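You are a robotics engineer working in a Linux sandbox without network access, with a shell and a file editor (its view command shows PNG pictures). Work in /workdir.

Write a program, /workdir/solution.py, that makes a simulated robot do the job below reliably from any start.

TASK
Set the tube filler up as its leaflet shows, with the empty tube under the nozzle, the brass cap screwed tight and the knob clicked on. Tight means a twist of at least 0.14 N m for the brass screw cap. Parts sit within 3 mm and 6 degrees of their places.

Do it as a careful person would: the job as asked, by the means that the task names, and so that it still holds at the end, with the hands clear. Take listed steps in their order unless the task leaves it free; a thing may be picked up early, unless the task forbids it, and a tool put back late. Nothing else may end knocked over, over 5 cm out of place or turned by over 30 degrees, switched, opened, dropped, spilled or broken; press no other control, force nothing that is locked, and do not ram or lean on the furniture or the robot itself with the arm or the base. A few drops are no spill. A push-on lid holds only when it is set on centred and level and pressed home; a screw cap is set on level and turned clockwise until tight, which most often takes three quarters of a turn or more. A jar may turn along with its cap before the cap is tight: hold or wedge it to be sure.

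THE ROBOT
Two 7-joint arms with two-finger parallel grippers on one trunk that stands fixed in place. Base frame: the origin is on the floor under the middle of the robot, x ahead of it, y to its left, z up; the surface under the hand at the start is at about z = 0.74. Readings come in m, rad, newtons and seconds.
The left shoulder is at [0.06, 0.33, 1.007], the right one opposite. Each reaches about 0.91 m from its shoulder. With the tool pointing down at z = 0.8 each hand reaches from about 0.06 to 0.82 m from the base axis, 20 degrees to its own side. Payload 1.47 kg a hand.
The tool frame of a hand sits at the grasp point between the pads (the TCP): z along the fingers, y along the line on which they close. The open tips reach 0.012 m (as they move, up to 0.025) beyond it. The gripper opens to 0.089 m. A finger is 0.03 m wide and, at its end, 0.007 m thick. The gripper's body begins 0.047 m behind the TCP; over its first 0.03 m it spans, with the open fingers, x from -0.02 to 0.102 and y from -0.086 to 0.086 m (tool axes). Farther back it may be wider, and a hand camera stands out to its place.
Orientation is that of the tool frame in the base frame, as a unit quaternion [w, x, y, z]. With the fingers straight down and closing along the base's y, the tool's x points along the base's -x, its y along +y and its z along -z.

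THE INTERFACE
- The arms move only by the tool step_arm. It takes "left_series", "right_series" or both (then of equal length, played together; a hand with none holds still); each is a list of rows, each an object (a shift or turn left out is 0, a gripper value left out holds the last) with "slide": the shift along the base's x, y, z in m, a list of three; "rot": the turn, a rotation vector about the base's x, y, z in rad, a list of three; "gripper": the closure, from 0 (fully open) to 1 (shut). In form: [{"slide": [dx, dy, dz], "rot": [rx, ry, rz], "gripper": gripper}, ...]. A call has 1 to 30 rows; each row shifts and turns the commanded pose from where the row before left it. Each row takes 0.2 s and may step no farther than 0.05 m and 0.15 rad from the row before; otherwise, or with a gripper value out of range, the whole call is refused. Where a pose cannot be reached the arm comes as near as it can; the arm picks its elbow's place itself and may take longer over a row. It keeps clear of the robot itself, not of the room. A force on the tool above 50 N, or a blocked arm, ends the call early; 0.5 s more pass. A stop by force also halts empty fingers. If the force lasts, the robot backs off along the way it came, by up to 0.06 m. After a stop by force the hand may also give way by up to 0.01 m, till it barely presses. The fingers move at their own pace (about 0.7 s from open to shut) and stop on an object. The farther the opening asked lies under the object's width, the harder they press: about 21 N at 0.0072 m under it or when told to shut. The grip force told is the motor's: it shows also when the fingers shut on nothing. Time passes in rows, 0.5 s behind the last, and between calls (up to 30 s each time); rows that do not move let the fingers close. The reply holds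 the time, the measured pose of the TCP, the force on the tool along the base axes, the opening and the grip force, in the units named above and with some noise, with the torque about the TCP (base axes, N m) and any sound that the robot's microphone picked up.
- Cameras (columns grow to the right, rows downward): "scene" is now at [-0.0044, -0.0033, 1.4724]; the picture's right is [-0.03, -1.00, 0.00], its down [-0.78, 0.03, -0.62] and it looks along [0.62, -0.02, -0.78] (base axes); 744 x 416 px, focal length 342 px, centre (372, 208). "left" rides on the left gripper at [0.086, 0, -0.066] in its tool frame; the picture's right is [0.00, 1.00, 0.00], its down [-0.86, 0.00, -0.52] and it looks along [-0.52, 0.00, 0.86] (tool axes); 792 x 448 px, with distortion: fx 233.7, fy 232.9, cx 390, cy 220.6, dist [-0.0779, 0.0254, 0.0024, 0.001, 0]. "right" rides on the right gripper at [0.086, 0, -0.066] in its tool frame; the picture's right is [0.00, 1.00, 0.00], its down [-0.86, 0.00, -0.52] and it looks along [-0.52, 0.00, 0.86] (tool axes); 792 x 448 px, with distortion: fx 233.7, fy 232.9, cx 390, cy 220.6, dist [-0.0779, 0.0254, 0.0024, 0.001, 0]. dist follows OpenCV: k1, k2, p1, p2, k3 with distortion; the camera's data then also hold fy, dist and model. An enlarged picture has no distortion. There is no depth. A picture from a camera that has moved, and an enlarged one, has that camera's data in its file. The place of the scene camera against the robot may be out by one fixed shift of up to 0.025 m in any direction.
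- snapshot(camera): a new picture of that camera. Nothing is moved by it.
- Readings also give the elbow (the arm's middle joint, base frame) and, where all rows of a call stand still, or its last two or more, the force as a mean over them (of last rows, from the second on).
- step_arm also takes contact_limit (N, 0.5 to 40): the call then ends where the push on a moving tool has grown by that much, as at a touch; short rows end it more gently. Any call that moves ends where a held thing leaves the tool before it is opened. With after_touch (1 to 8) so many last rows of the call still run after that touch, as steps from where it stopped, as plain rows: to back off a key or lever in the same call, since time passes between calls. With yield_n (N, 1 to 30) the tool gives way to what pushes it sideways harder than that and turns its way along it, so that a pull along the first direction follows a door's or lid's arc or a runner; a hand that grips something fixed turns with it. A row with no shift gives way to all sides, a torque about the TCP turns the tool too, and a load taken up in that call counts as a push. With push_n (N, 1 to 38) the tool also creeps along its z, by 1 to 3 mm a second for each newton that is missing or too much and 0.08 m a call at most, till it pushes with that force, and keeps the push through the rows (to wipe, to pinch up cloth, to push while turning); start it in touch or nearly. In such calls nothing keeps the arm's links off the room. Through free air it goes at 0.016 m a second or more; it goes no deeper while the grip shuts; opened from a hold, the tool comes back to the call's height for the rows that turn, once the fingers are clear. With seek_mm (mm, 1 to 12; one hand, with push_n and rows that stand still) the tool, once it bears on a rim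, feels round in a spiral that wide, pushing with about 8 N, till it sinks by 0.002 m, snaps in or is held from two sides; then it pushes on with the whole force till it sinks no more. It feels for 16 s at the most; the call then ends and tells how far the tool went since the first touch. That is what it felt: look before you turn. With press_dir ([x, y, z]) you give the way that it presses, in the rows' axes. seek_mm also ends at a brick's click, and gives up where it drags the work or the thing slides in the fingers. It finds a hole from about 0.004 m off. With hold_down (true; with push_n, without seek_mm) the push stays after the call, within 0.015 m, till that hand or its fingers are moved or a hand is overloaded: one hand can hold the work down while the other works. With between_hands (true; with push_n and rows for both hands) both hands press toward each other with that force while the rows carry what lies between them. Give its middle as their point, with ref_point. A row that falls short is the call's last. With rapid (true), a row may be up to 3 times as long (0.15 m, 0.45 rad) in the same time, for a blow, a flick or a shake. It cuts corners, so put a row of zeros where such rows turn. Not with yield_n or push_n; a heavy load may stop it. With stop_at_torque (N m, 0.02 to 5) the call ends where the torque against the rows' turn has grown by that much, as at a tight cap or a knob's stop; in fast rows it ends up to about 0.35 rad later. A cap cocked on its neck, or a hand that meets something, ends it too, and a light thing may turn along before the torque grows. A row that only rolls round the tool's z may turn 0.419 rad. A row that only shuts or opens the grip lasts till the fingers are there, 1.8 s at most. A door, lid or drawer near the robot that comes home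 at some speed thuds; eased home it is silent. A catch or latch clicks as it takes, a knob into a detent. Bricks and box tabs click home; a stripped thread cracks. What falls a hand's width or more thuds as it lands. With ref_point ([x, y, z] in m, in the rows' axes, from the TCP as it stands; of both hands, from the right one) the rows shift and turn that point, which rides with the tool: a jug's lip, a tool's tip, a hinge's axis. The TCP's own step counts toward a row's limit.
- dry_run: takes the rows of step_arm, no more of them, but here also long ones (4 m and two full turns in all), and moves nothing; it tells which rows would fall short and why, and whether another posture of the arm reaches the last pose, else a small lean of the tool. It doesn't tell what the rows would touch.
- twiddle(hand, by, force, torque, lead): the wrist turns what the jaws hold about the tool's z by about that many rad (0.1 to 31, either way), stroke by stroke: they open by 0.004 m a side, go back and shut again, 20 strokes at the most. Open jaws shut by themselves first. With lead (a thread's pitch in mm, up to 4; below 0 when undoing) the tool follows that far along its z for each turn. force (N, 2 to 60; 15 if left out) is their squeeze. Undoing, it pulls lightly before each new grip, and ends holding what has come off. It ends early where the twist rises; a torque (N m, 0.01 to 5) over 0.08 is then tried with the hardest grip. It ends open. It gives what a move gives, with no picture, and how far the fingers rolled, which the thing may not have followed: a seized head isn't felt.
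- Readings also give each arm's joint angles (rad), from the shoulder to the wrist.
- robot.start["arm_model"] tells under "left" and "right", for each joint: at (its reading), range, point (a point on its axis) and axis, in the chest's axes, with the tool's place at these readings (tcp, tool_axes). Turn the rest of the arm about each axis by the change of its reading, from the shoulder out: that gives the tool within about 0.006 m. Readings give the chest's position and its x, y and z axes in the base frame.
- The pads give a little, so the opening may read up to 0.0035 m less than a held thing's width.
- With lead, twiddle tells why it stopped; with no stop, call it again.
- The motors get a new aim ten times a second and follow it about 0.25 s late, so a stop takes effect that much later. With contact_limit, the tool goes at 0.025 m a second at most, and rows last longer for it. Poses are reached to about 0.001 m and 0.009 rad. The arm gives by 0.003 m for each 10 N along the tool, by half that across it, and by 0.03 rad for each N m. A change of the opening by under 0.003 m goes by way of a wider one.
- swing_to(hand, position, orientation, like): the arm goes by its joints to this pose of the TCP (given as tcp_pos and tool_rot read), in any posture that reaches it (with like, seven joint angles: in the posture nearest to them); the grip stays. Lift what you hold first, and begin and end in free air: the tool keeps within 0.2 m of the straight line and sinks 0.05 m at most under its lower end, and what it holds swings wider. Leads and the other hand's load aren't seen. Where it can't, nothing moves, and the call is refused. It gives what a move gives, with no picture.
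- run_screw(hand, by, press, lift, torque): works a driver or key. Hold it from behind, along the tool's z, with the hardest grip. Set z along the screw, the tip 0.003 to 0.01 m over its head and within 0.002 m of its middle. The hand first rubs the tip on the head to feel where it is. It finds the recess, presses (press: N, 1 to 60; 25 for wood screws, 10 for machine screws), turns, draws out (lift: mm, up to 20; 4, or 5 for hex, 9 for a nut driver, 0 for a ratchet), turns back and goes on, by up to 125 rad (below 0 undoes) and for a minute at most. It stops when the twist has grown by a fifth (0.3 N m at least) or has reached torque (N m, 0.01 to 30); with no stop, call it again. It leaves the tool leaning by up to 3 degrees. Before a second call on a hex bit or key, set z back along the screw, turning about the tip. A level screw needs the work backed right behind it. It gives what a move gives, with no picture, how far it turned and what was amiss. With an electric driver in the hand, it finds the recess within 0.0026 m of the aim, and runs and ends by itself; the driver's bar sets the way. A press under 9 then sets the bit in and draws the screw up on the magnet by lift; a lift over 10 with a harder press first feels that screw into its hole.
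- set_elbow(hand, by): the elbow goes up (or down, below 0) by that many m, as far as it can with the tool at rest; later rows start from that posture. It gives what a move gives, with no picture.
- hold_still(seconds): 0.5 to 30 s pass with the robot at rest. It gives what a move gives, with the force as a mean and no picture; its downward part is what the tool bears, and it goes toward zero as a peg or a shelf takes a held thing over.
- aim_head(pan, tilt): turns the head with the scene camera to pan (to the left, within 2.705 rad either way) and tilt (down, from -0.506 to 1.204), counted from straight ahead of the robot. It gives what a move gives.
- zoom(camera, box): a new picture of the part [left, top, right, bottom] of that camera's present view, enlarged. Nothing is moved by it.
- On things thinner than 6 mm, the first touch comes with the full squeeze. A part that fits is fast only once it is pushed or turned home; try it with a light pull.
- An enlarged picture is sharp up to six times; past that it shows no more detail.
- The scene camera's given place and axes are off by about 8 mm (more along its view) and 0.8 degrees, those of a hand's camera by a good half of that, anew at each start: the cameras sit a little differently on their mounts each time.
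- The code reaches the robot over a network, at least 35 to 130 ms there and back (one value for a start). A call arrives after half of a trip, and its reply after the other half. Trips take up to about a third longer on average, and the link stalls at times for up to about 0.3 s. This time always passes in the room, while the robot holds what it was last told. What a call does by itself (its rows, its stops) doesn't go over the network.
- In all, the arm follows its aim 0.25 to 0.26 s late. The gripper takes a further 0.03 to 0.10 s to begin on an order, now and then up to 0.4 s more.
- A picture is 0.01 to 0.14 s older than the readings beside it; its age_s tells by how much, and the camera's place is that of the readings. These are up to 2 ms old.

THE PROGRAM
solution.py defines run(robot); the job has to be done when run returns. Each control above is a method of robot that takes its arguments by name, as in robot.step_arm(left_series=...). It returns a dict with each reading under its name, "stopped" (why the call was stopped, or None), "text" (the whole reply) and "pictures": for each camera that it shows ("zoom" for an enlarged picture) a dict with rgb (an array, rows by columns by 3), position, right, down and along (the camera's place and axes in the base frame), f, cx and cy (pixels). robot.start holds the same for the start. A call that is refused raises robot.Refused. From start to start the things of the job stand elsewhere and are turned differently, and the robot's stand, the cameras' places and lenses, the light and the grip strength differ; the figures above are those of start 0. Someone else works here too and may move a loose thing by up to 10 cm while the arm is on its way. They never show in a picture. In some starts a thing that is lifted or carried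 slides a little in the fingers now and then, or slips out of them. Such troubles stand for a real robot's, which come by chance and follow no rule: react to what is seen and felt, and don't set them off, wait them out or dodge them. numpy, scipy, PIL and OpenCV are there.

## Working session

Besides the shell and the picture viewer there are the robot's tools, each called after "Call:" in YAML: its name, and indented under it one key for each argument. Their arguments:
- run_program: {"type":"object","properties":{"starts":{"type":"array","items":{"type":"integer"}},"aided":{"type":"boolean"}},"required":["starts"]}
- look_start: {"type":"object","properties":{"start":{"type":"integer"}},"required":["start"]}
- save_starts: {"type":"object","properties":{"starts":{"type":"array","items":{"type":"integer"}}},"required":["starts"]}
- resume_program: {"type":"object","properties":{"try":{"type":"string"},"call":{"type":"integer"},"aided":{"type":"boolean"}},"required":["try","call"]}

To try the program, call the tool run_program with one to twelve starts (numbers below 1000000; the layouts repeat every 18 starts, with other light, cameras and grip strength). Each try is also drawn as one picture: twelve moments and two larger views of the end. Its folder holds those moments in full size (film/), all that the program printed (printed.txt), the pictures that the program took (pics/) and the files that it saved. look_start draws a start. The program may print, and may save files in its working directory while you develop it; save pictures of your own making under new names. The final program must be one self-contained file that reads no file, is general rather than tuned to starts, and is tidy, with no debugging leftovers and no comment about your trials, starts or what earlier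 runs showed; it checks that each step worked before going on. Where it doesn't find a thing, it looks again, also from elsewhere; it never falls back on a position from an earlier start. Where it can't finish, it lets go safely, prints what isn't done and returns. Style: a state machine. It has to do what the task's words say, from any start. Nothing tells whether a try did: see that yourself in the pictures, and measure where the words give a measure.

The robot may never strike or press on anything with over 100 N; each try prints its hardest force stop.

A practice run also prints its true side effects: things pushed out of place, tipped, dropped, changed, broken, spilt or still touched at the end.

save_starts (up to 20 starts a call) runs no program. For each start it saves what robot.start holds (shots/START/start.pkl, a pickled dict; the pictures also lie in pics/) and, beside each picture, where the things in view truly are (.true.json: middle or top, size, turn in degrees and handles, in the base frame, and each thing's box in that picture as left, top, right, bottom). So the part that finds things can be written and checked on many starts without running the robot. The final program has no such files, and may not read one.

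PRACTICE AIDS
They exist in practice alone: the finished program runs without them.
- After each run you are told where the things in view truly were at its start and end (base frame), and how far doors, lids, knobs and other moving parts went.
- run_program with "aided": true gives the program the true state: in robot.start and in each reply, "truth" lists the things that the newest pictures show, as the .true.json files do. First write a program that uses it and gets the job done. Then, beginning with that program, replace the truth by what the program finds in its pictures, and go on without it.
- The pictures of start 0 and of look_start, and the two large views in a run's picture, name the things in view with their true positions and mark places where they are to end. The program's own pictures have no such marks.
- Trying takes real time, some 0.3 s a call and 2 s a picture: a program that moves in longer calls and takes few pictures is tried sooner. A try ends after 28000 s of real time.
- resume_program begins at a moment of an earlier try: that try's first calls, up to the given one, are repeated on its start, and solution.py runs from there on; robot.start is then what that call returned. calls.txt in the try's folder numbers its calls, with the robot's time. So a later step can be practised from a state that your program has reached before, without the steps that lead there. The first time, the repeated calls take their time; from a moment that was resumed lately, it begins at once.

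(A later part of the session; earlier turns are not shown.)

```bash
cd /workdir && sed -n 1,400p src/e_job.py
```

```text
# ---------------------------------------------------------------- the job

SEEN = 0.38
CLEARLY_SEEN = 0.52
GOOD_PUSH = 8
MAX_SETBACKS = 18


def parked(hand):
    return np.array([0.28, 0.52 * SIDE[hand], 1.02]), spin(SIDE[hand] * np.pi / 2) @ DOWN


def overlap(a, pose_a, b, pose_b):
    """Whether a good share of thing a would be inside thing b."""
    return b.holds(placed(a.core, pose_a), pose_b, 3 * MM).mean() > 0.3


def clashes(thing, pose, others):
    return any(overlap(thing, pose, *other) or overlap(*other, thing, pose)
               for other in others if other[0] not in (thing, BATTENS))


class Job:
    """The state machine. Each state is a method that returns the next state, or None at the end."""

    def __init__(self, robot):
        self.body = Body(robot)
        self.room = Room(self.body)
        self.calibrated = {}
        self.bench_box = None
        self.earlier_view = None
        self.earlier_places = {}
        self.last_view = None
        self.fitted = []
        self.upset = set()
        self.cap_turned = 0.0
        self.cap_tight = False
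        self.knob_clicked = False
        self.part = None
        self.in_the_way = None
        self.leads = None
        self.pushes = []
        self.grasp = None
        self.goal = None
        self.failed_grasps = []
        self.failed_state = None
        self.setbacks = Counter()

    def run(self):
        state = self.find_base
        while state:
            try:
                state = state()
            except Trouble as trouble:
                print(f"{state.__name__}: {trouble}")
                self.failed_state = state
                state = self.recover if self.may_retry() else self.give_up

    def may_retry(self):
        """Counts a setback with the present part; tells whether to go on."""
        self.setbacks[self.part] += 1
        return self.setbacks[self.part] < MAX_SETBACKS

    # ---- states: getting ready

    def find_base(self):
        for hand in SIDE:
            self.body.swing(hand, parked(hand))
        for pan, tilt in ((0, 0.92), (0.35, 0.92), (-0.35, 0.92), (0, 0.7), (0, 1.1)):
            self.body.aim_head(pan, tilt)
            corners = list(product((0.25, 0.88), (-0.42, 0.48), (TABLE_Z, TABLE_Z + 0.06)))
            self.bench_box = self.body.framing("scene", corners, 0)
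            view = self.overview()
            found = search(view, BASE, BASE.stances(TABLE_Z, [0]), WORK_AREA, keep=2)
            if found and found[0][0] > 0.35:
                self.room.where[BASE] = found[0][1]
                self.locate(view, [RACK, *PARTS])
                return self.calibrate
        raise Trouble("the filler's base is not to be seen")

    def calibrate(self):
        """Finds how the cameras sit on their mounts, from pictures of the base."""
        body, room = self.body, self.room
        for hand in SIDE:
            if hand not in self.calibrated:
                self.calibrated[hand] = self.calibrate_hand(hand)
        left, right = self.calibrated.values()
        if length(left[0] - right[0]) > 1.5 * MM:
            self.calibrated = {}
            raise Trouble("the hand cameras disagree on the base's place")
        base = room.where[BASE] = (left[0] + right[0]) / 2, right[1]
        view = self.overview()
        found = search(view, BASE, [(UP * TABLE_Z, base[1])], around(base[0], 0.07), keep=1)
        if not found or found[0][0] < 0.3:
            raise Trouble("the head camera does not show the base")
        body.mounts["scene"][:3] += (base[0] - found[0][1][0]) @ view.R
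        view.remount(body.mounts["scene"])
        self.locate(view, [RACK, *PARTS])
        if YOKE in room.where:
            room.where[BATTENS] = shifted(room.where[YOKE], -UP * YOKE_STAND)
        self.earlier_view, self.earlier_places = view, dict(room.where)
        return self.choose

    # ---- states: finding and taking a part

    def choose(self):
        """Takes up the leaflet's next step."""
        if CAP in self.fitted and not self.cap_tight:
            return self.tighten
        part = self.in_the_way or next((p for p in PARTS if p not in self.fitted), None)
        if part is not self.part:
            self.part, self.failed_grasps = part, []
        return self.survey if part else self.finish

    def survey(self):
        """Looks whether the loose things still stand where they stood."""
        room, view = self.room, self.overview()
        self.locate(view, [thing for thing in (RACK, *PARTS) if thing not in (TUBE, *self.fitted, *self.upset)
                           and not self.still_there(view, thing)])
        room.clutter = clutter(view, room.where)
        if self.part not in room.where:
            return self.look_for
        if self.part in self.upset:
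            return self.study
        self.earlier_view, self.earlier_places = view, dict(room.where)
        return self.examine

    def examine(self):
        """Looks from above the planned grasp whether the part stands as expected."""
        body, room, part = self.body, self.room, self.part
        believed = room.where[part]
        grasp = self.best_grasp()
        if not grasp:
            return self.study
        body.grip(grasp.hand, grasp.opening)
        self.go(grasp.hand, backed_off(grasp.tool))
        pose = self.confirm(body.look(grasp.hand, placed(part.skin[::7], believed), 0.025), believed)
        if pose:
            room.where[part] = pose
            self.grasp = room.approach(grasp.hand, part, invert(grasp.held), room.cloud(part, pose[0]))
            return self.take if self.grasp else self.plan_grasp
        self.locate(self.overview(), [RACK if part is TUBE else part])
        if length(room.where.setdefault(part, believed)[0] - believed[0]) > 0.015:
            return self.examine if self.may_retry() else self.give_up
        return self.study

    def look_for(self):
        """Takes up the next place where the missing part may lie."""
        self.room.where.pop(self.part, None)
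        self.leads = self.leads or self.likely_places()
        pose = next(self.leads, None)
        if pose is None:
            self.leads = None
            self.setbacks[self.part] += MAX_SETBACKS // 3
            raise Trouble(f"the {self.part.name} is nowhere to be seen")
        self.room.where[self.part] = pose
        return self.study

    def study(self):
        """Looks at the part from two sides, to tell how it lies."""
        body, room, part = self.body, self.room, self.part
        self.upset.add(part)
        believed, views = room.where[part], []
        points = placed(part.skin[::15], believed)
        for hand, tool in room.outlooks(points, 0.17, part):
            self.go(hand, tool)
            if body.gap(hand) < FULL_GAP - 5 * MM:
                body.grip(hand, FULL_GAP)
            views.append(body.look(hand, points, 0.035))
        pose = self.recognise(views, believed) if views else None
        if pose is None:
            return self.look_for
        room.where[part] = pose
        if length(part.middle(pose) - part.middle(believed)) > 0.05 and self.may_retry():
            return self.study
        self.leads = None
        room.clutter = clutter(self.last_view, room.where)
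        if self.in_place(pose) and (part is not KNOB or self.knob_clicked):
            return self.accept
        return self.plan_grasp

    def plan_grasp(self):
        room, part = self.room, self.part
        self.grasp = self.best_grasp()
        if not self.grasp:
            bulky = clutter(self.last_view, room.where, 2500)
            room.clutter = bulky[np.linalg.norm(bulky - part.middle(room.where[part]), axis=1) > 0.06]
            self.grasp = self.best_grasp()
        return self.take if self.grasp else self.make_room

    def make_room(self):
        """Where the fingers cannot get round the part: picks a push for it, or a loose neighbour to set aside."""
        room, part = self.room, self.part
        if self.may_retry() and part is not self.in_the_way:
            push = room.plan_push(part, self.pushes)
            if not push or push.merit < GOOD_PUSH:
                loose = room.neighbours(part, [p for p in PARTS if p not in self.fitted and p not in self.upset])
                self.in_the_way = next((p for p in loose if room.plan(p, [], to_fit=False)), None)
                if self.in_the_way:
                    return self.choose
            if push:
                self.pushes.append(push)
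                return self.push_free
        self.setbacks[part] += 2
        raise Trouble(f"there is no way to get at the {part.name}")

    def push_free(self):
        """Pushes the part into the open with the shut fingers."""
        body, room, part, push = self.body, self.room, self.part, self.pushes[-1]
        hand, over = push.hand, backed_off(push.first)
        body.grip(hand, 0)
        self.go(hand, over)
        if body.feel(hand, between(push.first, over, 0.4), 4) or body.feel(hand, push.first, 4):
            raise Trouble(f"something is in the way behind the {part.name}")
        body.feel(hand, push.last, 8)
        share = max(1 - body.miss(hand, push.last) / length(push.shift), 0)
        room.where[part] = shifted(room.where[part], push.shift * share)
        body.feel(hand, backed_off(shifted(body.pose(hand), -unit(push.shift) * 3 * MM)), 8)
        self.let_go(hand)
        return self.study

    def take(self):
        """Grasps the part and lifts it clear of what it stands on or in."""
        body, room, part, grasp = self.body, self.room, self.part, self.grasp
        self.failed_grasps.append(grasp.tool[1])
        self.reach_round(part, grasp)
        self.upset.add(part)
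        body.grip(grasp.hand, part.width - SQUEEZE)
        body.rest()
        if not body.grips(grasp.hand, part):
            raise Trouble(f"the fingers did not close on the {part.name}")
        self.failed_grasps.pop()
        self.knob_clicked = False
        tool, pose = body.pose(grasp.hand), room.where.pop(part)
        held = compose(invert(tool), pose)
        grasp.taken = grasp.held = shifted(held, pinched(part, held) * (0, -1, 0))
        grasp.tool = tool
        body.carried[grasp.hand] = part
        on_filler = length((pose[0] - room.where[BASE][0])[:2]) < 0.015
        rise = max(TABLE_Z + part.entry + 0.01 - pose[0][2], 0.01) if on_filler else 0.04
        grasp.lifted = room.raised(grasp.hand, tool, body.joints(grasp.hand), tool[0][2] + rise)[0]
        if not on_filler and room.passage(grasp.hand, line(tool, grasp.lifted), room.cloud(), None) < -MM:
            grasp.lifted = backed_off(tool)
        if body.feel(grasp.hand, grasp.lifted, 15):
            self.failed_grasps.append(tool[1])
            raise Trouble(f"the {part.name} does not come free")
        return self.put_aside if part is self.in_the_way else self.carry

    # ---- states: fitting a part

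    def carry(self):
        """Brings the part over its place, and looks how it sits in the fingers."""
        room, part, grasp = self.room, self.part, self.grasp
        for _ in range(3):
            fitting = room.fitting(grasp.hand, part, grasp.held)
            if not fitting:
                return self.put_aside
            over = shifted(fitting[1], UP * (part.entry - part.seat + HOVER))
            self.go(grasp.hand, compose(over, invert(grasp.held)))
            before = grasp.held
            self.goal = shifted(fitting[1], self.sight())
            if length(grasp.held[1] - before[1]) < 0.08:
                return self.insert
        raise Trouble(f"the {part.name} keeps turning in the fingers")

    def insert(self):
        """Lowers the part till it rests in its place; where it does not go in, feels round for the opening."""
        body, part, hand = self.body, self.part, self.grasp.hand
        body.heard = ""
        for radius in (1.6 * MM, 3 * MM):
            aim = self.goal
            beside = [shifted(aim, spin(k * np.pi / 3) @ (radius, 0, 0)) for k in range(6)]
            if self.probe(aim) or self.seek(radius) or any(self.probe(goal) for goal in beside):
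                return self.press_on if part is KNOB else self.release
            body.feel(hand, self.tool_at(part.entry - part.seat + HOVER), 15)
            self.goal = shifted((self.room.seat(part)[0], aim[1]), self.sight())
            self.expect_level()
        self.failed_grasps.append(self.grasp.tool[1])
        raise Trouble(f"the {part.name} does not go into its place")

    def press_on(self):
        """Makes sure of the knob: by its click, or else by the piston coming along on a light pull."""
        body, hand = self.body, self.grasp.hand
        for force in (8, 16, 25):
            if not body.clicked():
                body.rows(hand, [{}] * 8, push_n=force, press_dir=[0, 0, -1])
            if body.clicked():
                self.knob_clicked = True
            else:
                body.feel(hand, self.tool_at(0.008), 10)
                fast = body.weight(hand) > 0.7
                self.knob_clicked = self.lower() and fast
            if self.knob_clicked:
                return self.release
        raise Trouble("the knob does not click on")

    def release(self):
        """Lets go, and looks whether the part stays in its place."""
        body, room, part, hand = self.body, self.room, self.part, self.grasp.hand
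        room.where[part] = self.goal
        self.let_go(hand)
        view = body.look(hand, placed(part.skin[::7], self.goal), 0.02)
        others = room.blockers(part)
        pose = settle([view], part, self.goal, [2 * MM] * 3 + [0.02, 0.02, 0.02 * (not part.round)], 2 * MM, others)
        seen = score(view, part, pose, others) > 0.3 and right_way_round(view, part, pose, others) > -0.7
        return self.accept if seen and self.in_place(pose) else self.study

    def accept(self):
        self.room.where[self.part] = self.room.seat(self.part)
        self.fitted.append(self.part)
        self.park_both()
        return self.choose

    def put_aside(self):
        """Rests the part on a free spot, as upright as this grasp allows, or else where it was; to take it anew."""
        body, room, part, grasp = self.body, self.room, self.part, self.grasp
        staging = room.staging(grasp.hand, part, grasp.held, part.rests)
        if staging:
            room.used_spots.append(part.middle(staging[1]) * (1, 1, 0))
            self.go(grasp.hand, compose(shifted(staging[1], UP * 0.03), invert(grasp.held)))
            self.sight()
            tool = compose(staging[1], invert(grasp.held))
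        else:
            self.go(grasp.hand, grasp.lifted)
            tool = grasp.tool
        body.feel(grasp.hand, shifted(tool, -UP * 0.01), 3)
        room.where[part] = compose(body.pose(grasp.hand), grasp.held)
        self.let_go(grasp.hand)
        if part is self.in_the_way:
            self.in_the_way = None
            return self.choose
        return self.study if self.may_retry() else self.give_up

    def tighten(self):
        """Screws the cap tight while the other hand keeps the barrel from turning along."""
        body, room = self.body, self.room
        self.fitted.remove(CAP)
        pair = room.cap_grasps()
        if not pair:
            raise Trouble("the hands cannot both get at the barrel and the cap")
        hold, screw = pair
        self.reach_round(BARREL, hold, look=False)
        body.grip(hold.hand, BARREL.width - SQUEEZE)
        body.rest()
        if not body.grips(hold.hand, BARREL):
            raise Trouble("the fingers did not close on the barrel")
        self.reach_round(CAP, screw, look=False)
        stops = 0
        for _ in range(7):
            reply = body.call("twiddle", hand=screw.hand, by=5.0, force=20, torque=CAP_TORQUE, lead=THREAD_PITCH_MM)
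            self.cap_turned += reply["fingers rolled"]
            stops = stops + 1 if "torque asked" in (reply["stopped"] or "") else 0
            if stops == 2:
                break
        view = body.look(screw.hand, placed(CAP.skin[::7], room.where[CAP]), 0.012)
        halfway = shifted(room.where[BASE], UP * (CAP_TIGHT + CAP.seat) / 2)
        seen = settle([view], CAP, halfway, [MM, MM, 3 * MM, 0, 0, 0], 3 * MM, room.blockers(CAP))
        sunk = room.seat(CAP)[0][2] - seen[0][2]
        room.where[CAP] = shifted(room.seat(CAP), -UP * sunk)
        fed = self.cap_turned / (2 * np.pi) * THREAD_PITCH_MM * MM
        self.cap_tight = stops == 2 and (sunk + fed) / 2 > 0.6 * (CAP.seat - CAP_TIGHT)
        if stops == 2 and not self.cap_tight:
            body.call("twiddle", hand=screw.hand, by=-self.cap_turned - 0.5, force=30, lead=-THREAD_PITCH_MM)
        for hand in (screw.hand, hold.hand):
            self.let_go(hand)
            self.park(hand)
        if not self.cap_tight:
            self.cap_turned = 0.0
            raise Trouble("the cap did not come tight on its seat")
        self.fitted.append(CAP)
        return self.choose

    # ---- states: ending

    def recover(self):
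        """Gets the hands empty and clear, to go on from there."""
        if self.failed_state in (self.study, self.look_for):
            self.room.where.pop(self.part, None)
        if self.body.carried and self.failed_state not in (self.take, self.put_aside, self.recover):
            return self.put_aside
        if BASE not in self.room.where:
            return self.find_base
        self.in_the_way = None
        for hand in self.steepest_first():
            self.clear(hand)
        return self.choose if self.part else self.calibrate

    def give_up(self):
        for hand in self.steepest_first():
            try:
                self.clear(hand)
            except Trouble as trouble:
                print(f"clearing the {hand} hand: {trouble}")
        undone = [f"fitting the {part.name}" for part in PARTS if part not in self.fitted]
        print("Not done:", ", ".join(undone + ["tightening the cap"] * (not self.cap_tight)))

    def finish(self):
        print("Done: all parts are fitted, the cap is tight and the knob is clicked on.")
```

```bash
cd /workdir && sed -n 400,800p src/e_job.py
```

```text
        print("Done: all parts are fitted, the cap is tight and the knob is clicked on.")

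    # ---- seeing things

    def overview(self):
        """A picture of the bench from the head camera, with the arms out of the way."""
        self.park_both()
        self.last_view = self.body.zoom("scene", self.bench_box)
        return self.last_view

    def calibrate_hand(self, hand):
        """Sets the hand camera's mount from three views of the base; returns the base's pose."""
        body, room = self.body, self.room
        body.mounts[hand] = np.zeros(6)
        views, sightings = [], []
        for yaw, lean in ((0.3, 0), (1.9, 0.3), (3.1, 0), (1.1, 0.15), (2.5, 0.15), (-0.6, 0)):
            base = room.where[BASE]
            tool = room.vantage(hand, base[0] + UP * 0.04, 0.225, SIDE[hand] * yaw, lean) if len(views) < 3 else None
            if tool is None:
                continue
            self.go(hand, tool)
            view = body.look(hand, placed(BASE.skin[::20], base), 0.02 if views or self.calibrated else 0.04)
            stances = [(UP * (TABLE_Z + dz), base[1] @ spin(angle))
                       for angle in (-0.04, 0, 0.04) for dz in np.linspace(-0.024, 0.024, 9)]
            poses = [settle([view], BASE, pose, [3 * MM] * 3 + [0.01] * 3, 4 * MM)
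                     for _, pose in search(view, BASE, stances, around(base[0], 0.05), keep=2)]
            pose = max(poses, key=lambda p: score(view, BASE, p), default=None)
            if pose and score(view, BASE, pose) > CLEARLY_SEEN:
                views.append(view)
                sightings.append(pose[0])
                room.where[BASE] = pose[0] * (1, 1, 0) + UP * TABLE_Z, spin(yaw_of(pose[1]))
        if len(views) < 3:
            raise Trouble(f"the {hand} camera shows too little of the base")
        rows = np.vstack([np.c_[-view.R, np.eye(3)[:, :2]] for view in views])
        rough = np.linalg.lstsq(rows, np.ravel(sightings - UP * TABLE_Z), rcond=None)[0]

        def scene(x):
            for view in views:
                view.remount(x[:6])
            return [(view, BASE, (np.r_[x[6:8], TABLE_Z], spin(x[8])), ()) for view in views]

        x = fit(scene, np.r_[rough[:3], 0, 0, 0, rough[3:], yaw_of(room.where[BASE][1])],
                [3 * MM] * 3 + [0.01] * 3 + [3 * MM, 3 * MM, 0.02], [8, 6, 5, 4, 3, 3, 2, 2, 1.5, 1.5])
        if min(score(*item) for item in scene(x)) < CLEARLY_SEEN:
            raise Trouble(f"the {hand} camera's views of the base do not agree")
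        body.mounts[hand] = x[:6]
        return scene(x)[0][2]

    def may_be_at(self, view, thing, pose):
        """Whether the thing stood about there earlier, or the head camera sees a change or nothing of the place."""
        earlier = self.earlier_places.get(thing)
        if earlier is None or length(thing.middle(pose) - thing.middle(earlier)) < 0.03:
            return True
        points = placed(thing.core, pose)
        changed = view.sample(view.changed_since(self.earlier_view), view.project(points)[None])[0] > 0
        return np.mean(changed | view.blocked(points, self.room.blockers(thing))) > 0.4

    def locate(self, view, things):
        """Finds these things standing upright, so that no two claim the same spot."""
        room, options = self.room, {}
        for thing in things:
            room.where.pop(thing, None)
        for thing in things:
            if thing is not TUBE:
                stances = thing.stances(TABLE_Z + YOKE_STAND * (thing is YOKE), [0])
                others = [(t, pose) for t, pose in room.where.items() if t is not TUBE]
                options[thing] = [f for f in search(view, thing, stances, WORK_AREA, blockers=room.blockers())
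                                  if f[0] > SEEN and not clashes(thing, f[1], others)
                                  and self.may_be_at(view, thing, f[1])]
        best = 0, {}
        clearest_first = sorted(options, key=lambda thing: -sum(f[0] for f in options[thing][:1]))
        for order in (list(options), list(options)[::-1], clearest_first):
            total, chosen = 0, {}
            for thing in order:
                for fit_score, pose in options[thing]:
                    if not clashes(thing, pose, chosen.items()):
                        total, chosen[thing] = total + fit_score, pose
                        break
            best = max(best, (total, chosen), key=lambda b: b[0])
        room.where.update(best[1])
        if RACK in best[1] and TUBE not in self.upset:
            room.where[TUBE] = compose(room.where[RACK], RACK_HOLES[0])

    def still_there(self, view, thing):
        """Whether the picture shows the thing where it stood, or cannot tell."""
        if thing not in self.room.where:
            return False
        pose, others = self.room.where[thing], self.room.blockers(thing)
        if view.blocked(placed(thing.skin[::15], pose), others).mean() > 0.4:
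            return True
        return scores(view, thing, pose, lattice(*around((0, 0), 9 * MM), MM), MM, others).max() > 0.33

    def perches(self):
        """Where the part may have dropped into something: its place on the filler, or a hole of the rack."""
        holes = RACK_HOLES if self.part is TUBE and RACK in self.room.where else []
        return [self.room.seat(self.part)] + [compose(self.room.where[RACK], hole) for hole in holes]

    def matches(self, view, areas, least):
        """Poses of the part that fit this picture, however it lies, the best first."""
        room, part = self.room, self.part
        others, tilts = room.blockers(), {0, *part.rests}
        places = [(area, TABLE_Z) for area in areas] + [
            (around(pose[0], min(thing.radius + 0.005, 0.07)), pose[0][2] + thing.solids[0].high[2])
            for thing, pose in room.where.items() if not thing.round or thing in self.fitted[-1:]]
        found = [f for area, level in places
                 for f in search(view, part, part.stances(level, tilts), area, blockers=others)
                 if not clashes(part, f[1], room.where.items()) and part.middle(f[1])[0] > WORK_AREA[0][0]]
        play = lattice(*around((0, 0), 4 * MM), MM)
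        found += [(scores(view, part, pose, play, MM, others).max() + 0.1, pose) for pose in self.perches()]
        return [pose for fit_score, pose in sorted(found, key=lambda f: -f[0])
                if fit_score > least and self.may_be_at(self.last_view, part, pose)]

    def changes(self, view):
        """The spots where the picture has changed, but for the part's earlier place; the largest first."""
        vacated = view.covered_by([item for item in self.earlier_places.items() if item[0] is self.part])
        _, _, stats, middles = cv2.connectedComponentsWithStats(view.changed_since(self.earlier_view) * (1 - vacated))
        sizes = stats[:, cv2.CC_STAT_AREA]
        spots = view.on_plane(middles[[i for i in np.argsort(-sizes) if i and sizes[i] > 120]], TABLE_Z + 0.015)
        clear_of_arms = spots[:, 0] > 0.2 + 0.2 * abs(spots[:, 1])
        return list(spots[clear_of_arms] * (1, 1, 0))

    def hints(self):
        """Poses where the part may lie: first by the head camera, then from close by all over the bench."""
        body, room, part = self.body, self.room, self.part
        view = self.overview()
        spots = self.changes(view)[:3]
        earlier = self.earlier_places.get(part)
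        areas = [around(spot, 0.05) for spot in spots] + [around(earlier[0], 0.06) if earlier else WORK_AREA]
        poses = self.matches(view, areas, 0.25)
        yield from poses[:2] + [shifted(part.resting(np.eye(3), TABLE_Z), spot) for spot in spots] + poses[2:4]
        behind = room.where[BASE][0] * (1, 1, 0) + (0.1, 0, 0)
        for spot in [behind, *sorted(lattice((0.32, 0.72), (-0.5, 0.5), 0.2), key=lambda s: length(s - behind))]:
            points = lattice(*around(spot, 0.1), 0.05) + UP * TABLE_Z
            for hand, tool in room.outlooks(points, 0.26)[:1]:
                self.go(hand, tool)
                yield from self.matches(body.look(hand, points, 0.05), [around(spot, 0.14)], SEEN)[:1]

    def likely_places(self):
        """The hints, without those at a spot that has been tried."""
        tried = []
        for pose in self.hints():
            middle = self.part.middle(pose)
            if all(length(middle - earlier) > 0.02 for earlier in tried):
                tried.append(middle)
                yield pose

    def confirm(self, view, believed):
        """The part's pose from a close view if it stands upright about where it is believed; else None."""
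        part, others = self.part, self.room.blockers(self.part)
        stance = shifted(believed, believed[0] * (-1, -1, 0))
        for fit_score, pose in search(view, part, [stance], around(believed[0], 0.02), 1, 2 * MM, others):
            free = settle([view], part, pose, [3 * MM] * 3 + [0.1, 0.1, 0], 3 * MM, others)
            free_score = score(view, part, free, others)
            if tilt_of(free) > 0.08 or abs(free[0][2] - pose[0][2]) > 5 * MM:
                return pose if fit_score > max(CLEARLY_SEEN, free_score - 0.05) else None
            if max(fit_score, free_score) > 0.45:
                return pose
        return None

    def recognise(self, views, believed):
        """The part's pose, however it lies, from close views of the place where it is believed; or None."""
        room, part = self.room, self.part
        others, middle, level = room.blockers(part), part.middle(believed), part.lowest(believed)

        def rated(pose):
            each = [score(view, part, pose, others) for view in views]
            possible = self.in_place(pose) or part.lowest(pose) > TABLE_Z - 3 * MM and not clashes(
                part, pose, [other for other in room.where.items() if other[0] is not RACK or tilt_of(pose) > 0.25])
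            unsteady = min(abs(tilt - tilt_of(pose)) for tilt in (0, *part.rests)) > 0.1
            return possible * (np.mean(each) + min(each)) / 2 - 0.08 * unsteady, pose

        def refined(pose):
            return self.squared(views, settle(views, part, pose, [3 * MM] * 3 + [0.15] * 3, 3 * MM, others), others)

        found = [rated(refined(pose)) for pose in (believed, *self.perches())
                 if length(part.middle(pose) - middle) < 0.07]
        levels = [level] + [z for z in (TABLE_Z, TABLE_Z + YOKE_STAND) if abs(z - level) > 4 * MM]
        slants = np.radians((25, 50, 70, 110, 130, 155) if part.round else (20, 45, 90))
        steady = {0, *part.rests}
        for tilts, reach, enough in ((steady, 0.04, 0.65), (steady, 0.09, 0.57), (slants, 0.04, 0.55)):
            for (i, view), z in product(enumerate(views), levels):
                if max(f[0] for f in found) > enough:
                    break
                for _, pose in search(view, part, part.stances(z, tilts), around(middle, reach), 3, 2 * MM, others):
                    depths = unit(part.middle(pose) - view.eye) * np.arange(-0.03, 0.031, 0.002)[:, None]
                    deeper = depths[scores(views[i - 1], part, pose, depths, 3 * MM, others).argmax()]
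                    found.append(rated(refined(shifted(pose, deeper * (len(views) > 1)))))
        top, pose = max(found, key=lambda f: f[0])
        as_left = self.in_place(believed) and self.in_place(pose)
        if top < (0.27 if as_left else 0.35 if len(views) > 1 else CLEARLY_SEEN):
            return None
        poses = [pose for rating, pose in found if rating > 0.85 * top]
        pose = max(poses, key=lambda p: sum(evidence(view, part, p, others) for view in views))
        if part in (SOCKET, BARREL, CAP):
            as_believed = 0.25 * pose[1][:, 2] @ believed[1][:, 2]
            upended = sum(right_way_round(view, part, pose, others) for view in views) + as_believed < 0
        else:
            upended = part is YOKE and tilt_of(pose) > np.pi / 2
        return part.upended(pose) if upended else pose

    def squared(self, views, pose, others):
        """The pose set exactly on the resting tilt and the level that it is close to, if there are such."""
        part, axis = self.part, pose[1][:, 2]
        tilt = min((0, *part.rests), key=lambda t: abs(t - tilt_of(pose)))
        if abs(tilt - tilt_of(pose)) > 0.045:
            return pose
        if part.round:
            yaw = np.arctan2(axis[1], axis[0]) if np.sin(tilt) > 0.1 else 0
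        else:
            yaw = yaw_of(pose[1])
        R = spin(yaw) @ turn([0, tilt, 0])
        pose = part.middle(pose) - R[:, 2] * part.height / 2, R
        levels = TABLE_Z + np.array([0, YOKE_STAND, RACK_HOLES[0][0][2] * (part is TUBE)])
        drop = min(levels - part.lowest(pose), key=abs)
        level = abs(drop) < 1.5 * MM
        turns = not part.round or np.sin(tilt) > 0.1
        return settle(views, part, shifted(pose, UP * drop * level),
                      [2 * MM, 2 * MM, 2 * MM * (not level), 0, 0, 0.05 * turns], 1.5 * MM, others)

    def in_place(self, pose):
        seat = self.room.seat(self.part)
        off = pose[0] - seat[0]
        askew = 0 if self.part.round else abs(np.sin(yaw_of(pose[1]) - yaw_of(seat[1])))
        return length(off[:2]) < 2.6 * MM and -6 * MM < off[2] < 2.6 * MM and max(tilt_of(pose), askew) < 0.07

    def held_pose(self, view, tool, may_turn):
        """The held part's pose in this view; it counts as having slid or turned only if that fits clearly better."""
        part, grasp, others = self.part, self.grasp, self.room.blockers()

        def rated(pose, depth, turning, handicap):
            spread = [2 * MM, 0.7 * MM, depth, 0.005, turning, 0.005]
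            pose = settle([view], part, pose, spread, 1.5 * MM, others, tool[1])
            return score(view, part, pose, others) - handicap, pose

        known = compose(tool, grasp.held)
        found = [rated(known, 0, 0.02 * may_turn, 0)]
        drops = -UP * np.arange(-6, 20)[:, None] * MM
        for pose in (known, compose(tool, grasp.taken)):
            slid = shifted(pose, drops[scores(view, part, pose, drops, 1.5 * MM, others).argmax()])
            found.append(rated(slid, 2 * MM, 0.02 * may_turn, 0.04))
        if max(f[0] for f in found) < (CLEARLY_SEEN if may_turn else 0.3):
            slides = lattice(*around((0, 0), 0.015), 1.5 * MM)[:, [0, 2, 1]] @ tool[1].T
            pinch = placed(pinched(part, grasp.held), tool)
            for angle in np.arange(-1.2, 1.21, 0.12):
                R = turn(tool[1][:, 1] * angle)
                turned = pinch + R @ (known[0] - pinch), R @ known[1]
                slid = shifted(turned, slides[scores(view, part, turned, slides, 1.5 * MM, others).argmax()])
                found.append(rated(slid, 3 * MM, 0.04, 0.1 + 0.1 * abs(angle)))
        rating, pose = max(found, key=lambda f: f[0])
        return pose if rating > 0.3 else known

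    def sight(self, may_turn=True):
        """Measures how the part sits in the fingers; returns where the filler shows, off its known place."""
        body, room, part, grasp = self.body, self.room, self.part, self.grasp
        body.rest()
        tool = body.pose(grasp.hand)
        pose, seat = compose(tool, grasp.held), room.seat(part)
        at_filler = length((pose[0] - seat[0])[:2]) < 0.02
        points = [placed(part.skin[::7], pose)] + [seat[0] + lattice(*around((0, 0), 0.025), 0.05)] * at_filler
        view = body.look(grasp.hand, np.vstack(points), 0.012)
        pose = self.held_pose(view, tool, may_turn)
        grasp.held = compose(invert(tool), pose)
        if not at_filler:
            return np.zeros(3)

        def scene(shift):
            return [(view, thing, shifted(room.where[thing], shift), [(part.solids, pose)] + room.blockers(thing))
                    for thing in (BASE, *self.fitted)]

        return fit(scene, np.zeros(3), [0.7 * MM] * 3, [6, 4, 3, 2, 1.5]) * (1, 1, 0)

    # ---- moving things

    def best_grasp(self):
        return self.room.plan(self.part, self.failed_grasps, to_fit=self.part is not self.in_the_way)

    def go(self, hand, tool):
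        """Takes the hand to a pose, with the other one out of the way unless it holds the barrel."""
        body = self.body
        for other in SIDE:
            if other != hand and not body.squeezes(other):
                self.park(other)
        load = (body.carried[hand], self.grasp.held) if hand in body.carried else None
        if body.miss(hand, tool) < 0.015:
            body.move(hand, tool)
        else:
            body.travel(hand, *self.room.way(hand, tool, load))

    def park(self, hand):
        body = self.body
        if body.miss(hand, parked(hand)) > 0.02:
            body.travel(hand, *self.room.way(hand, parked(hand)))
            if np.abs(body.joints(hand) - body.arms[hand].solve(parked(hand))).max() > 0.25:
                body.swing(hand, parked(hand))

    def park_both(self):
        for hand in SIDE:
            self.park(hand)

    def reach_round(self, part, grasp, look=True):
        """Brings the open fingers round the part, and centres them on it as seen from there."""
        body, room, hand = self.body, self.room, grasp.hand
        if abs(body.gap(hand) - grasp.opening) > 2 * MM:
            body.grip(hand, grasp.opening)
        self.go(hand, backed_off(grasp.tool))
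        if body.feel(hand, between(grasp.tool, backed_off(grasp.tool), 0.4), 4) or body.feel(hand, grasp.tool, 4):
            raise Trouble(f"something is in the way at the {part.name}")
        if look:
            before, others = room.where[part], room.blockers(part)
            view = body.look(hand, placed(part.skin[::7], before), 0.01)
            turns = not part.round or np.sin(tilt_of(before)) > 0.1
            pose = settle([view], part, before, [2 * MM, 2 * MM, MM, 0, 0, 0.03 * turns], 2 * MM, others)
            if score(view, part, pose, others) < 0.25:
                raise Trouble(f"the {part.name} is not between the fingers")
            if right_way_round(view, part, pose, others) < -0.7:
                room.where[part] = part.upended(pose)
                self.upset.add(part)
                raise Trouble(f"the {part.name} is the other way round")
            room.where[part] = pose
            grasp.tool = compose(pose, invert(grasp.held))
        if body.miss(hand, grasp.tool) > 0.6 * MM:
            body.feel(hand, grasp.tool, 4)

    def tool_at(self, height):
        """The tool's pose that holds the part so high above its place."""
        return compose(shifted(self.goal, UP * height), invert(self.grasp.held))

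    def height(self):
        """How high the held part is above its place."""
        return compose(self.body.pose(self.grasp.hand), self.grasp.held)[0][2] - self.goal[0][2]

    def expect_level(self):
        if tilt_of(compose(self.body.pose(self.grasp.hand), self.grasp.held)) > 0.15:
            raise Trouble(f"the {self.part.name} has turned in the fingers")

    def probe(self, goal):
        """Tries the part at this goal, from just above the opening."""
        self.goal = goal
        self.body.feel(self.grasp.hand, self.tool_at(self.part.entry - self.part.seat + 0.004), 8)
        return self.lower()

    def seek(self, radius):
        """Lets the part slide round on what it rests on, and lowers it again."""
        self.body.rows(self.grasp.hand, [{}] * 10, push_n=8, seek_mm=radius / MM, press_dir=[0, 0, -1])
        return self.lower()

    def lower(self):
        """Lowers the part for as long as it goes on sinking; tells whether it then rests in its place."""
        limit, touched = 5, False
        for _ in range(10):
            before = self.height()
            aim = before - 0.025 if before > 0.03 else -0.008
            touched = self.body.feel(self.grasp.hand, self.tool_at(aim), limit)
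            if self.height() < (1.5 * MM if touched else -6 * MM) or touched and self.height() > before - 0.7 * MM:
                break
            limit = 7 if touched else limit
        if not -5 * MM < self.height() < self.part.ledge / 2:
            self.sight(may_turn=False)
            self.expect_level()
        return touched and -5 * MM < self.height() < self.part.ledge / 2

    def let_go(self, hand):
        """Opens the fingers and draws them back."""
        body = self.body
        if body.squeezes(hand) or hand in body.carried:
            body.grip(hand, min(body.gap(hand) + 0.012, FULL_GAP))
        body.expect_free(hand, body.glide(hand, backed_off(body.pose(hand)), 0.01))

    def steepest_first(self):
        return sorted(SIDE, key=lambda hand: self.body.pose(hand)[1][2, 2])

    def clear(self, hand):
        """Lowers what the hand holds straight down till it touches, lets go and parks the hand."""
        body = self.body
        if hand in body.carried:
            tool = body.pose(hand)
            body.feel(hand, shifted(tool, UP * (TABLE_Z - tool[0][2])), 4)
            self.room.where[self.part] = compose(body.pose(hand), self.grasp.held)
        if body.miss(hand, parked(hand)) > 0.02:
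            self.let_go(hand)
            self.unwind(hand)
            self.park(hand)

    def unwind(self, hand):
        """Turns joints that are at the ends of their ranges back, as far as there is room."""
        body, arm = self.body, self.body.arms[hand]
        q = body.joints(hand)
        back = (q < arm.range[:, 0] + 0.25).astype(float) - (q > arm.range[:, 1] - 0.25)
        for angle in (1.2, 0.6, 0.3) if back.any() else ():
            path = through([arm.chain(q + back * by)[0] for by in np.linspace(0, angle, 7)])
            if self.room.passage(hand, path, self.room.cloud(), None) > 0.012:
                body.follow(hand, path, contact_limit=4)
                return


def run(robot):
    Job(robot).run()
```

```bash
cd /workdir && cat src/b_vision.py
```

```text
# ---------------------------------------------------------------- seeing

def disc(size):
    return cv2.getStructuringElement(cv2.MORPH_ELLIPSE, (size, size))


class View:
    """An enlarged picture with its camera's pose. mount corrects that pose (shift and turn)."""

    def __init__(self, picture, pose, mount, blockers=()):
        self.rgb = picture["rgb"]
        self.f = picture["f"]
        self.centre = np.array([picture["cx"], picture["cy"]]) - 0.5
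        self.given = pose
        self.blockers = list(blockers)
        self.cache = {}
        self.remount(mount)

    def remount(self, mount):
        self.eye, self.R = compose(self.given, (mount[:3], turn(mount[3:])))

    def project(self, points):
        v = (points - self.eye) @ self.R
        return v[..., :2] / np.maximum(v[..., 2:], 1e-3) * self.f + self.centre

    def on_plane(self, uv, z):
        rays = np.c_[(uv - self.centre) / self.f, np.ones(len(uv))] @ self.R.T
        return self.eye + rays * (z - self.eye[2]) / np.minimum(rays[:, 2:], -1e-3)

    def pixel_size(self, point):
        return max(float((point - self.eye) @ self.R[:, 2]), 0.02) / self.f

    def shows(self, uv):
        h, w = self.rgb.shape[:2]
        return np.all((uv > 3) & (uv < (w - 4, h - 4)), axis=-1)

    def blocked(self, points, blockers=()):
        """Which points are out of the picture, or behind the hand or these (solids, pose)."""
        out = ~self.shows(self.project(points))
        for solids, pose in self.blockers + list(blockers):
            if not out.all():
                out[~out] = hidden(points[~out], self.eye, solids, pose, 0.7 * MM)
        return out

    def normals(self, points, tangents):
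        uv = self.project(points)
        t = unit(self.project(points + tangents * 1e-4) - uv)
        return uv, np.stack([-t[..., 1], t[..., 0]], -1)

    @staticmethod
    def sample(image, uv):
        uv = uv.astype(np.float32)
        return cv2.remap(image, uv[..., 0], uv[..., 1], cv2.INTER_LINEAR)

    def gradient(self):
        if "gradient" not in self.cache:
            image = cv2.GaussianBlur(np.log(self.rgb.astype(np.float32) + 40), (0, 0), 1.0)
            self.cache["gradient"] = [cv2.Sobel(image, cv2.CV_32F, d, 1 - d, ksize=1, scale=1.25) for d in (1, 0)]
        return self.cache["gradient"]

    def grain(self, blur):
        """For each pixel, the direction of the edge nearby as (cos, sin) of twice its angle."""
        if blur not in self.cache:
            gx, gy = self.gradient()
            xx, yy, xy = ((a * b).mean(-1) for a, b in ((gx, gx), (gy, gy), (gx, gy)))
            floor = 0.03 ** 2 + 4 * float(np.percentile(xx + yy, 30))
            tensor = np.dstack([xx - yy, 2 * xy]) / (xx + yy + floor)[..., None]
            self.cache[blur] = cv2.GaussianBlur(tensor.astype(np.float32), (0, 0), blur)
        return self.cache[blur]

    def colour(self, name):
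        """For each pixel, how well it fits the named colour (0 to 1)."""
        if name not in self.cache:
            r, g, b = np.moveaxis(cv2.GaussianBlur(self.rgb.astype(np.float32) + 6, (0, 0), 1.0), -1, 0)
            light = (r + g + b) / np.percentile(r + g + b, 80)
            warm, ruddy, green = np.log(r / b), np.log(r * b / g ** 2), np.log(g ** 2 / (r * b))
            grey = ramp(warm, 0.45, 0.25) * ramp(warm, -0.7, -0.5) * ramp(green, 0.35, 0.2)
            maps = {"red": ramp(warm, 0.2, 0.4) * ramp(ruddy, 0.2, 0.4),
                    "brass": ramp(warm, 0.5, 0.8) * ramp(green, 0.1, 0.3),
                    "wood": ramp(warm, 0.2, 0.35) * ramp(ruddy, 0.3, 0.15) * ramp(green, 0.5, 0.3),
                    "black": ramp(light, 0.72, 0.55) * grey,
                    "pale": ramp(light, 0.25, 0.4) * np.maximum(grey, 0.6 * ramp(warm, -0.5, -0.3)),
                    "bench": np.maximum(ramp(light, 0.45, 0.55) * grey, ramp(green, 0.2, 0.3) * ramp(warm, 0.1, 0))}
            self.cache.update({k: v.astype(np.float32) for k, v in maps.items()})
        return self.cache[name]

    def near_edges(self, pixels):
        """For each pixel, whether there is an edge within so many pixels."""
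        if "calm" not in self.cache:
            calm = np.linalg.norm(self.grain(1.0), axis=-1) < 0.25
            self.cache["calm"] = cv2.distanceTransform(calm.astype(np.uint8), cv2.DIST_L2, 3)
        return (self.cache["calm"] < pixels).astype(np.float32)

    def changed_since(self, earlier):
        """For each pixel, whether it looks different in an earlier picture of the same framing."""
        if "changed" not in self.cache:
            now, then = (cv2.GaussianBlur(np.log(v.rgb.astype(np.float32) + 40), (0, 0), 1.5) for v in (self, earlier))
            differs = np.abs(now - then - np.median(now - then, axis=(0, 1))).max(-1) > 0.08
            self.cache["changed"] = cv2.dilate(differs.astype(np.uint8), disc(7))
        return self.cache["changed"]

    def covered_by(self, things):
        """For each pixel, whether it lies on or next to one of these (thing, pose)."""
        mask = np.zeros(self.rgb.shape[:2], np.uint8)
        for thing, pose in things:
            cv2.fillConvexPoly(mask, cv2.convexHull(self.project(placed(thing.skin, pose)).astype(np.int32)), 1)
        return cv2.dilate(mask, disc(15))

    def nearest_edges(self, uv, normal, reach):
        """For each point, the edge across its normal that lies near and is clear; and its weight."""
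        s = np.arange(-np.ceil(reach) - 1, np.ceil(reach) + 1.1, 0.5)
        gx, gy = (self.sample(g, uv[:, None] + normal[:, None] * s[:, None]) for g in self.gradient())
        g = np.sqrt(((gx * normal[:, :1, None] + gy * normal[:, 1:, None]) ** 2).mean(-1))
        peak = (g[:, 1:-1] >= g[:, :-2]) & (g[:, 1:-1] > g[:, 2:])
        k = (peak * np.minimum(g[:, 1:-1], 0.25) * np.exp(-1.5 * (s[1:-1] / reach) ** 2)).argmax(1) + 1
        i = np.arange(len(k))
        a, b, c = g[i, k - 1], g[i, k], g[i, k + 1]
        offset = s[k] + 0.25 * np.clip((a - c) / np.minimum(a - 2 * b + c, -1e-9), -1, 1)
        return uv + normal * offset[:, None], ramp(b, 0.02, 0.12) * peak[i, k - 1]


def outline(view, thing, pose, n, blockers=()):
    """The thing's edge points and tangents, and which of them the view shows."""
    points, tangents, seen = edges(thing.solids, pose, view.eye, n)
    seen &= ~hidden(points, view.eye, thing.solids, pose, -0.15 * MM)
    seen[seen] = ~view.blocked(points[seen], blockers)
    return points, tangents, seen


def fit(scene, x, spread, reaches):
    """Adjusts x until the outlines lie on the pictures' edges.

    scene(x) lists (view, thing, pose, blockers); spread is how far each x may be off;
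    reaches are the search widths in pixels, one for each round."""
    x, spread = np.array(x, float), np.array(spread, float)
    first = x.copy()
    for reach in reaches:
        matches = []
        for view, thing, pose, blockers in scene(x):
            points, tangents, seen = outline(view, thing, pose, 48, blockers)
            uv, normal = view.normals(points[seen], tangents[seen])
            matches.append((seen, normal, *(view.nearest_edges(uv, normal, reach) if len(uv) else (uv, uv[:, 0]))))

        def misses(y):
            return np.concatenate([
                ((view.project(edges(thing.solids, pose, view.eye, 48)[0][seen]) - target) * normal).sum(1)
                for (view, thing, pose, _), (seen, normal, target, _) in zip(scene(y), matches)])

        miss = misses(x)
        slope = np.stack([(misses(x + 1e-3 * spread * e) - miss) / 1e-3 for e in np.eye(len(x))], 1)
        clear = np.concatenate([m[3] for m in matches])
        step = np.zeros(len(x))
        for _ in range(6):
            w = 0.2 * clear / (1 + ((miss + slope @ step) / (0.45 * reach)) ** 2) ** 2
            step = -np.linalg.solve(slope.T @ (slope * w[:, None]) + np.eye(len(x)),
                                    slope.T @ (w * miss) + (x - first) / spread)
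        x = x + step * spread
    return x


def agreement(view, points, tangents, shifts, blur):
    """For each shift and each edge point, how well (-1 to 1) the picture shows that edge."""
    normal = view.normals(points, tangents)[1]
    wanted = np.c_[normal[:, 0] ** 2 - normal[:, 1] ** 2, 2 * normal[:, 0] * normal[:, 1]]
    return (view.sample(view.grain(blur), view.project(points + shifts[:, None])) * wanted).sum(-1)


def scores(view, thing, pose, shifts, grid, blockers=()):
    """How well (0 to 1) the picture fits the thing at pose, shifted by each of shifts (grid apart)."""
    points, tangents, facing = edges(thing.solids, pose, view.eye, 32)
    facing &= ~hidden(points, view.eye, thing.solids, pose, -0.15 * MM)
    seen = np.flatnonzero(facing)[~view.blocked(points[facing], blockers)]
    core = placed(thing.core, pose)
    core = core[~view.blocked(core, blockers)]
    if len(seen) < 12 or len(core) < 1:
        return np.zeros(len(shifts))
    blur = float(np.clip(round(0.7 * grid / view.pixel_size(pose[0])) / 2, 0.5, 8))
    edge = agreement(view, points[seen], tangents[seen], shifts, blur).mean(1)
    tint = view.sample(view.colour(thing.colour), view.project(core + shifts[:, None])).mean(1)
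    if length(thing.middle(pose) - view.eye) < 0.145:
        tint = np.maximum(tint, 0.7)  # a thing this near upsets the camera's exposure
    return edge * tint * ramp(len(seen) / facing.sum(), 0.05, 0.45)


def score(view, thing, pose, blockers=()):
    return float(scores(view, thing, pose, np.zeros((1, 3)), 0, blockers)[0])


def evidence(view, thing, pose, blockers=()):
    """The edges that are there less those that are not: tells apart poses of the same silhouette."""
    points, tangents, seen = outline(view, thing, pose, 48, blockers)
    if not seen.any():
        return 0.0
    return float((agreement(view, points[seen], tangents[seen], np.zeros((1, 3)), 0.5) - 0.3).sum())


def thread_shows(view, pose, blockers=()):
    """How strongly the ridges of the barrel's thread show at its top end."""
    low, high, pitch = THREAD_RIDGES
    z = np.linspace(low, high, 60)
    eye = placed(view.eye, invert(pose))
    a = np.arctan2(eye[1], eye[0]) + np.linspace(-0.7, 0.7, 15)
    points = placed(BARREL.radius * np.c_[np.cos(a), np.sin(a), 0 * a][:, None] + UP * z[:, None], pose)
    points = points[~view.blocked(points[:, 30], blockers)]
    if np.hypot(eye[0], eye[1]) < 2 * BARREL.radius or len(points) < 3:
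        return 0.0
    shade = view.sample(np.log(view.rgb.mean(-1, dtype=np.float32) + 40), view.project(points)).mean(0)
    ripple = (shade - np.polyval(np.polyfit(z, shade, 2), z)) * np.hanning(len(z))
    return float(abs(np.mean(ripple * np.exp(2j * np.pi * z / pitch))))


def bore_shows(view, pose, blockers=()):
    """How clearly the socket's top face shows the bore (above 0) or none (below 0); 0 where it is out of sight."""
    a = np.arange(0, 2 * np.pi, np.pi / 18)
    radii = BORE_RADIUS + np.array([-4, -3, -2, -1, 1, 1.7, 2.4]) * MM
    points = placed(np.c_[np.cos(a), np.sin(a), 0 * a][:, None] * radii[:, None] + UP * SOCKET.height, pose)
    points = points[~view.blocked(points[:, 0], blockers) & ~view.blocked(points[:, -1], blockers)]
    if len(points) < 14 or unit(view.eye - points.mean((0, 1))) @ pose[1][:, 2] < 0.15:
        return 0.0
    shade = view.sample(cv2.GaussianBlur(np.log(view.rgb.mean(-1, dtype=np.float32) + 20), (0, 0), 1.0),
                        view.project(points))
    return float(np.log(np.abs(shade[:, :4] - shade[:, 4:].mean(1, keepdims=True)).mean() / 0.085 + 0.05))


def right_way_round(view, part, pose, blockers=()):
    """For a part whose ends have the same outline: above 0 if the picture shows it this way round, below 0 if
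    the other way round; 1 is a clear sign."""
    sign, scale = {SOCKET: (bore_shows, 1), BARREL: (thread_shows, 0.004),
                   CAP: (lambda v, p, b: evidence(v, CAP, p, b), 10)}.get(part, (lambda *_: 0, 1))
    return float(np.clip((sign(view, pose, blockers) - sign(view, part.upended(pose), blockers)) / scale, -2, 2))


def lattice(x_range, y_range, grid):
    x, y = np.meshgrid(*(np.arange(a, b + 1e-9, grid) for a, b in (x_range, y_range)))
    return np.c_[x.ravel(), y.ravel(), np.zeros(x.size)]


def around(point, by):
    return (point[0] - by, point[0] + by), (point[1] - by, point[1] + by)


def settle(views, thing, pose, spread, span, blockers=(), axes=np.eye(3)):
    """The pose nearby that fits the views best. spread: for the shifts along and the turns about the axes."""
    free = np.flatnonzero(spread)
    pivot = thing.middle(pose)

    def moved(x):
        d = np.zeros(6)
        d[free] = x
        R = turn(axes @ d[3:])
        return pivot + axes @ d[:3] + R @ (pose[0] - pivot), R @ pose[1]

    wide = max(span / views[0].pixel_size(pivot), 3)
    reaches = np.r_[np.geomspace(wide, 2, 3 + int(np.log2(wide))), 1.5]
    return moved(fit(lambda x: [(view, thing, moved(x), blockers) for view in views], np.zeros(len(free)),
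                     np.array(spread)[free], reaches))


def search(view, thing, stances, area, keep=3, grid=3 * MM, blockers=()):
    """The best (score, pose) for the thing anywhere in area; stances are poses at x = y = 0."""
    cells = lattice(*area, grid)
    middles = cells + thing.middle(stances[0])
    busy = view.near_edges(1.2 * thing.radius / view.pixel_size(middles.mean(0)))
    cells = cells[np.concatenate([view.sample(busy, view.project(some[:, None]))[:, 0] > 0.5
                                  for some in np.array_split(middles, len(cells) // 30000 + 1)])]
    if not len(cells):
        return []
    tile = 0.15 * length(view.eye - middles.mean(0))
    hits = []
    for stance in stances:
        core = placed(thing.core[:6], stance)
        tint = np.concatenate([view.sample(view.colour(thing.colour), view.project(core + some[:, None])).mean(1)
                               for some in np.array_split(cells, len(cells) // 30000 + 1)])
        likely = cells[tint > 0.35]
        tiles = np.floor((likely[:, :2] - cells[:, :2].min(0)) / tile) @ (1, 1000)
        for t in np.unique(tiles):
            group = likely[tiles == t]
            middle = group.mean(0)
            s = scores(view, thing, shifted(stance, middle), group - middle, grid)
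            for _ in range(2):
                best = group[s.argmax()]
                hits.append((s.max(), shifted(stance, best)))
                s[np.linalg.norm(group - best, axis=1) < 0.02] = -1
    found, tried = [], []
    for rough, pose in sorted(hits, key=lambda h: -h[0]):
        if len(tried) >= 2 * keep + 2 or rough < 0.08:
            break
        if all(length(pose[0] - p) > 0.008 or length(pose[1][:, 2] - R[:, 2]) > 0.4 for p, R in tried):
            tried.append(pose)
            fine = lattice(*around((0, 0), grid), grid / 4)
            pose = shifted(pose, fine[scores(view, thing, pose, fine, grid / 4, blockers).argmax()])
            turns = not thing.round or abs(pose[1][2, 2]) < 0.99
            pose = settle([view], thing, pose, [2 * MM, 2 * MM, 0, 0, 0, 0.1 * turns], (1 + 2 * turns) * MM, blockers)
            found.append((score(view, thing, pose, blockers), pose))
    return sorted(found, key=lambda h: -h[0])[:keep]


def clutter(view, where, least=0):
    """Points on whatever stands on the bench besides the known things, taken to be low at its rim.

    What covers fewer pixels than least is left out."""
    unknown = 1 - view.covered_by(where.items())
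    taken = (np.linalg.norm(view.grain(0.5), axis=-1) > 0.45) | (view.colour("bench") < 0.1)
    taken = cv2.morphologyEx(taken.astype(np.uint8) * unknown, cv2.MORPH_CLOSE, disc(23)) * unknown
    _, blob, stats, _ = cv2.connectedComponentsWithStats(cv2.morphologyEx(taken, cv2.MORPH_OPEN, disc(15)))
    taken = (blob > 0) & (stats[blob, cv2.CC_STAT_AREA] > least)
    step = 0.012
    points = np.stack(np.mgrid[0.3:1.1:step, -MAPPED_WIDTH:MAPPED_WIDTH:step, TABLE_Z:TABLE_Z + 0.26:step], -1)
    uv = np.clip(np.round(view.project(points)).astype(int), 0, np.array(taken.shape[::-1]) - 1)
    solid = np.logical_and.accumulate(taken[uv[..., 1], uv[..., 0]], axis=2)
    inward = ndimage.distance_transform_edt(solid[..., 0]) * step
    solid &= solid[..., 2:3] & (points[..., 2] - TABLE_Z < 0.05 + 1.6 * inward[..., None])
    return points[solid & ~ndimage.binary_erosion(solid, border_value=1)]
```

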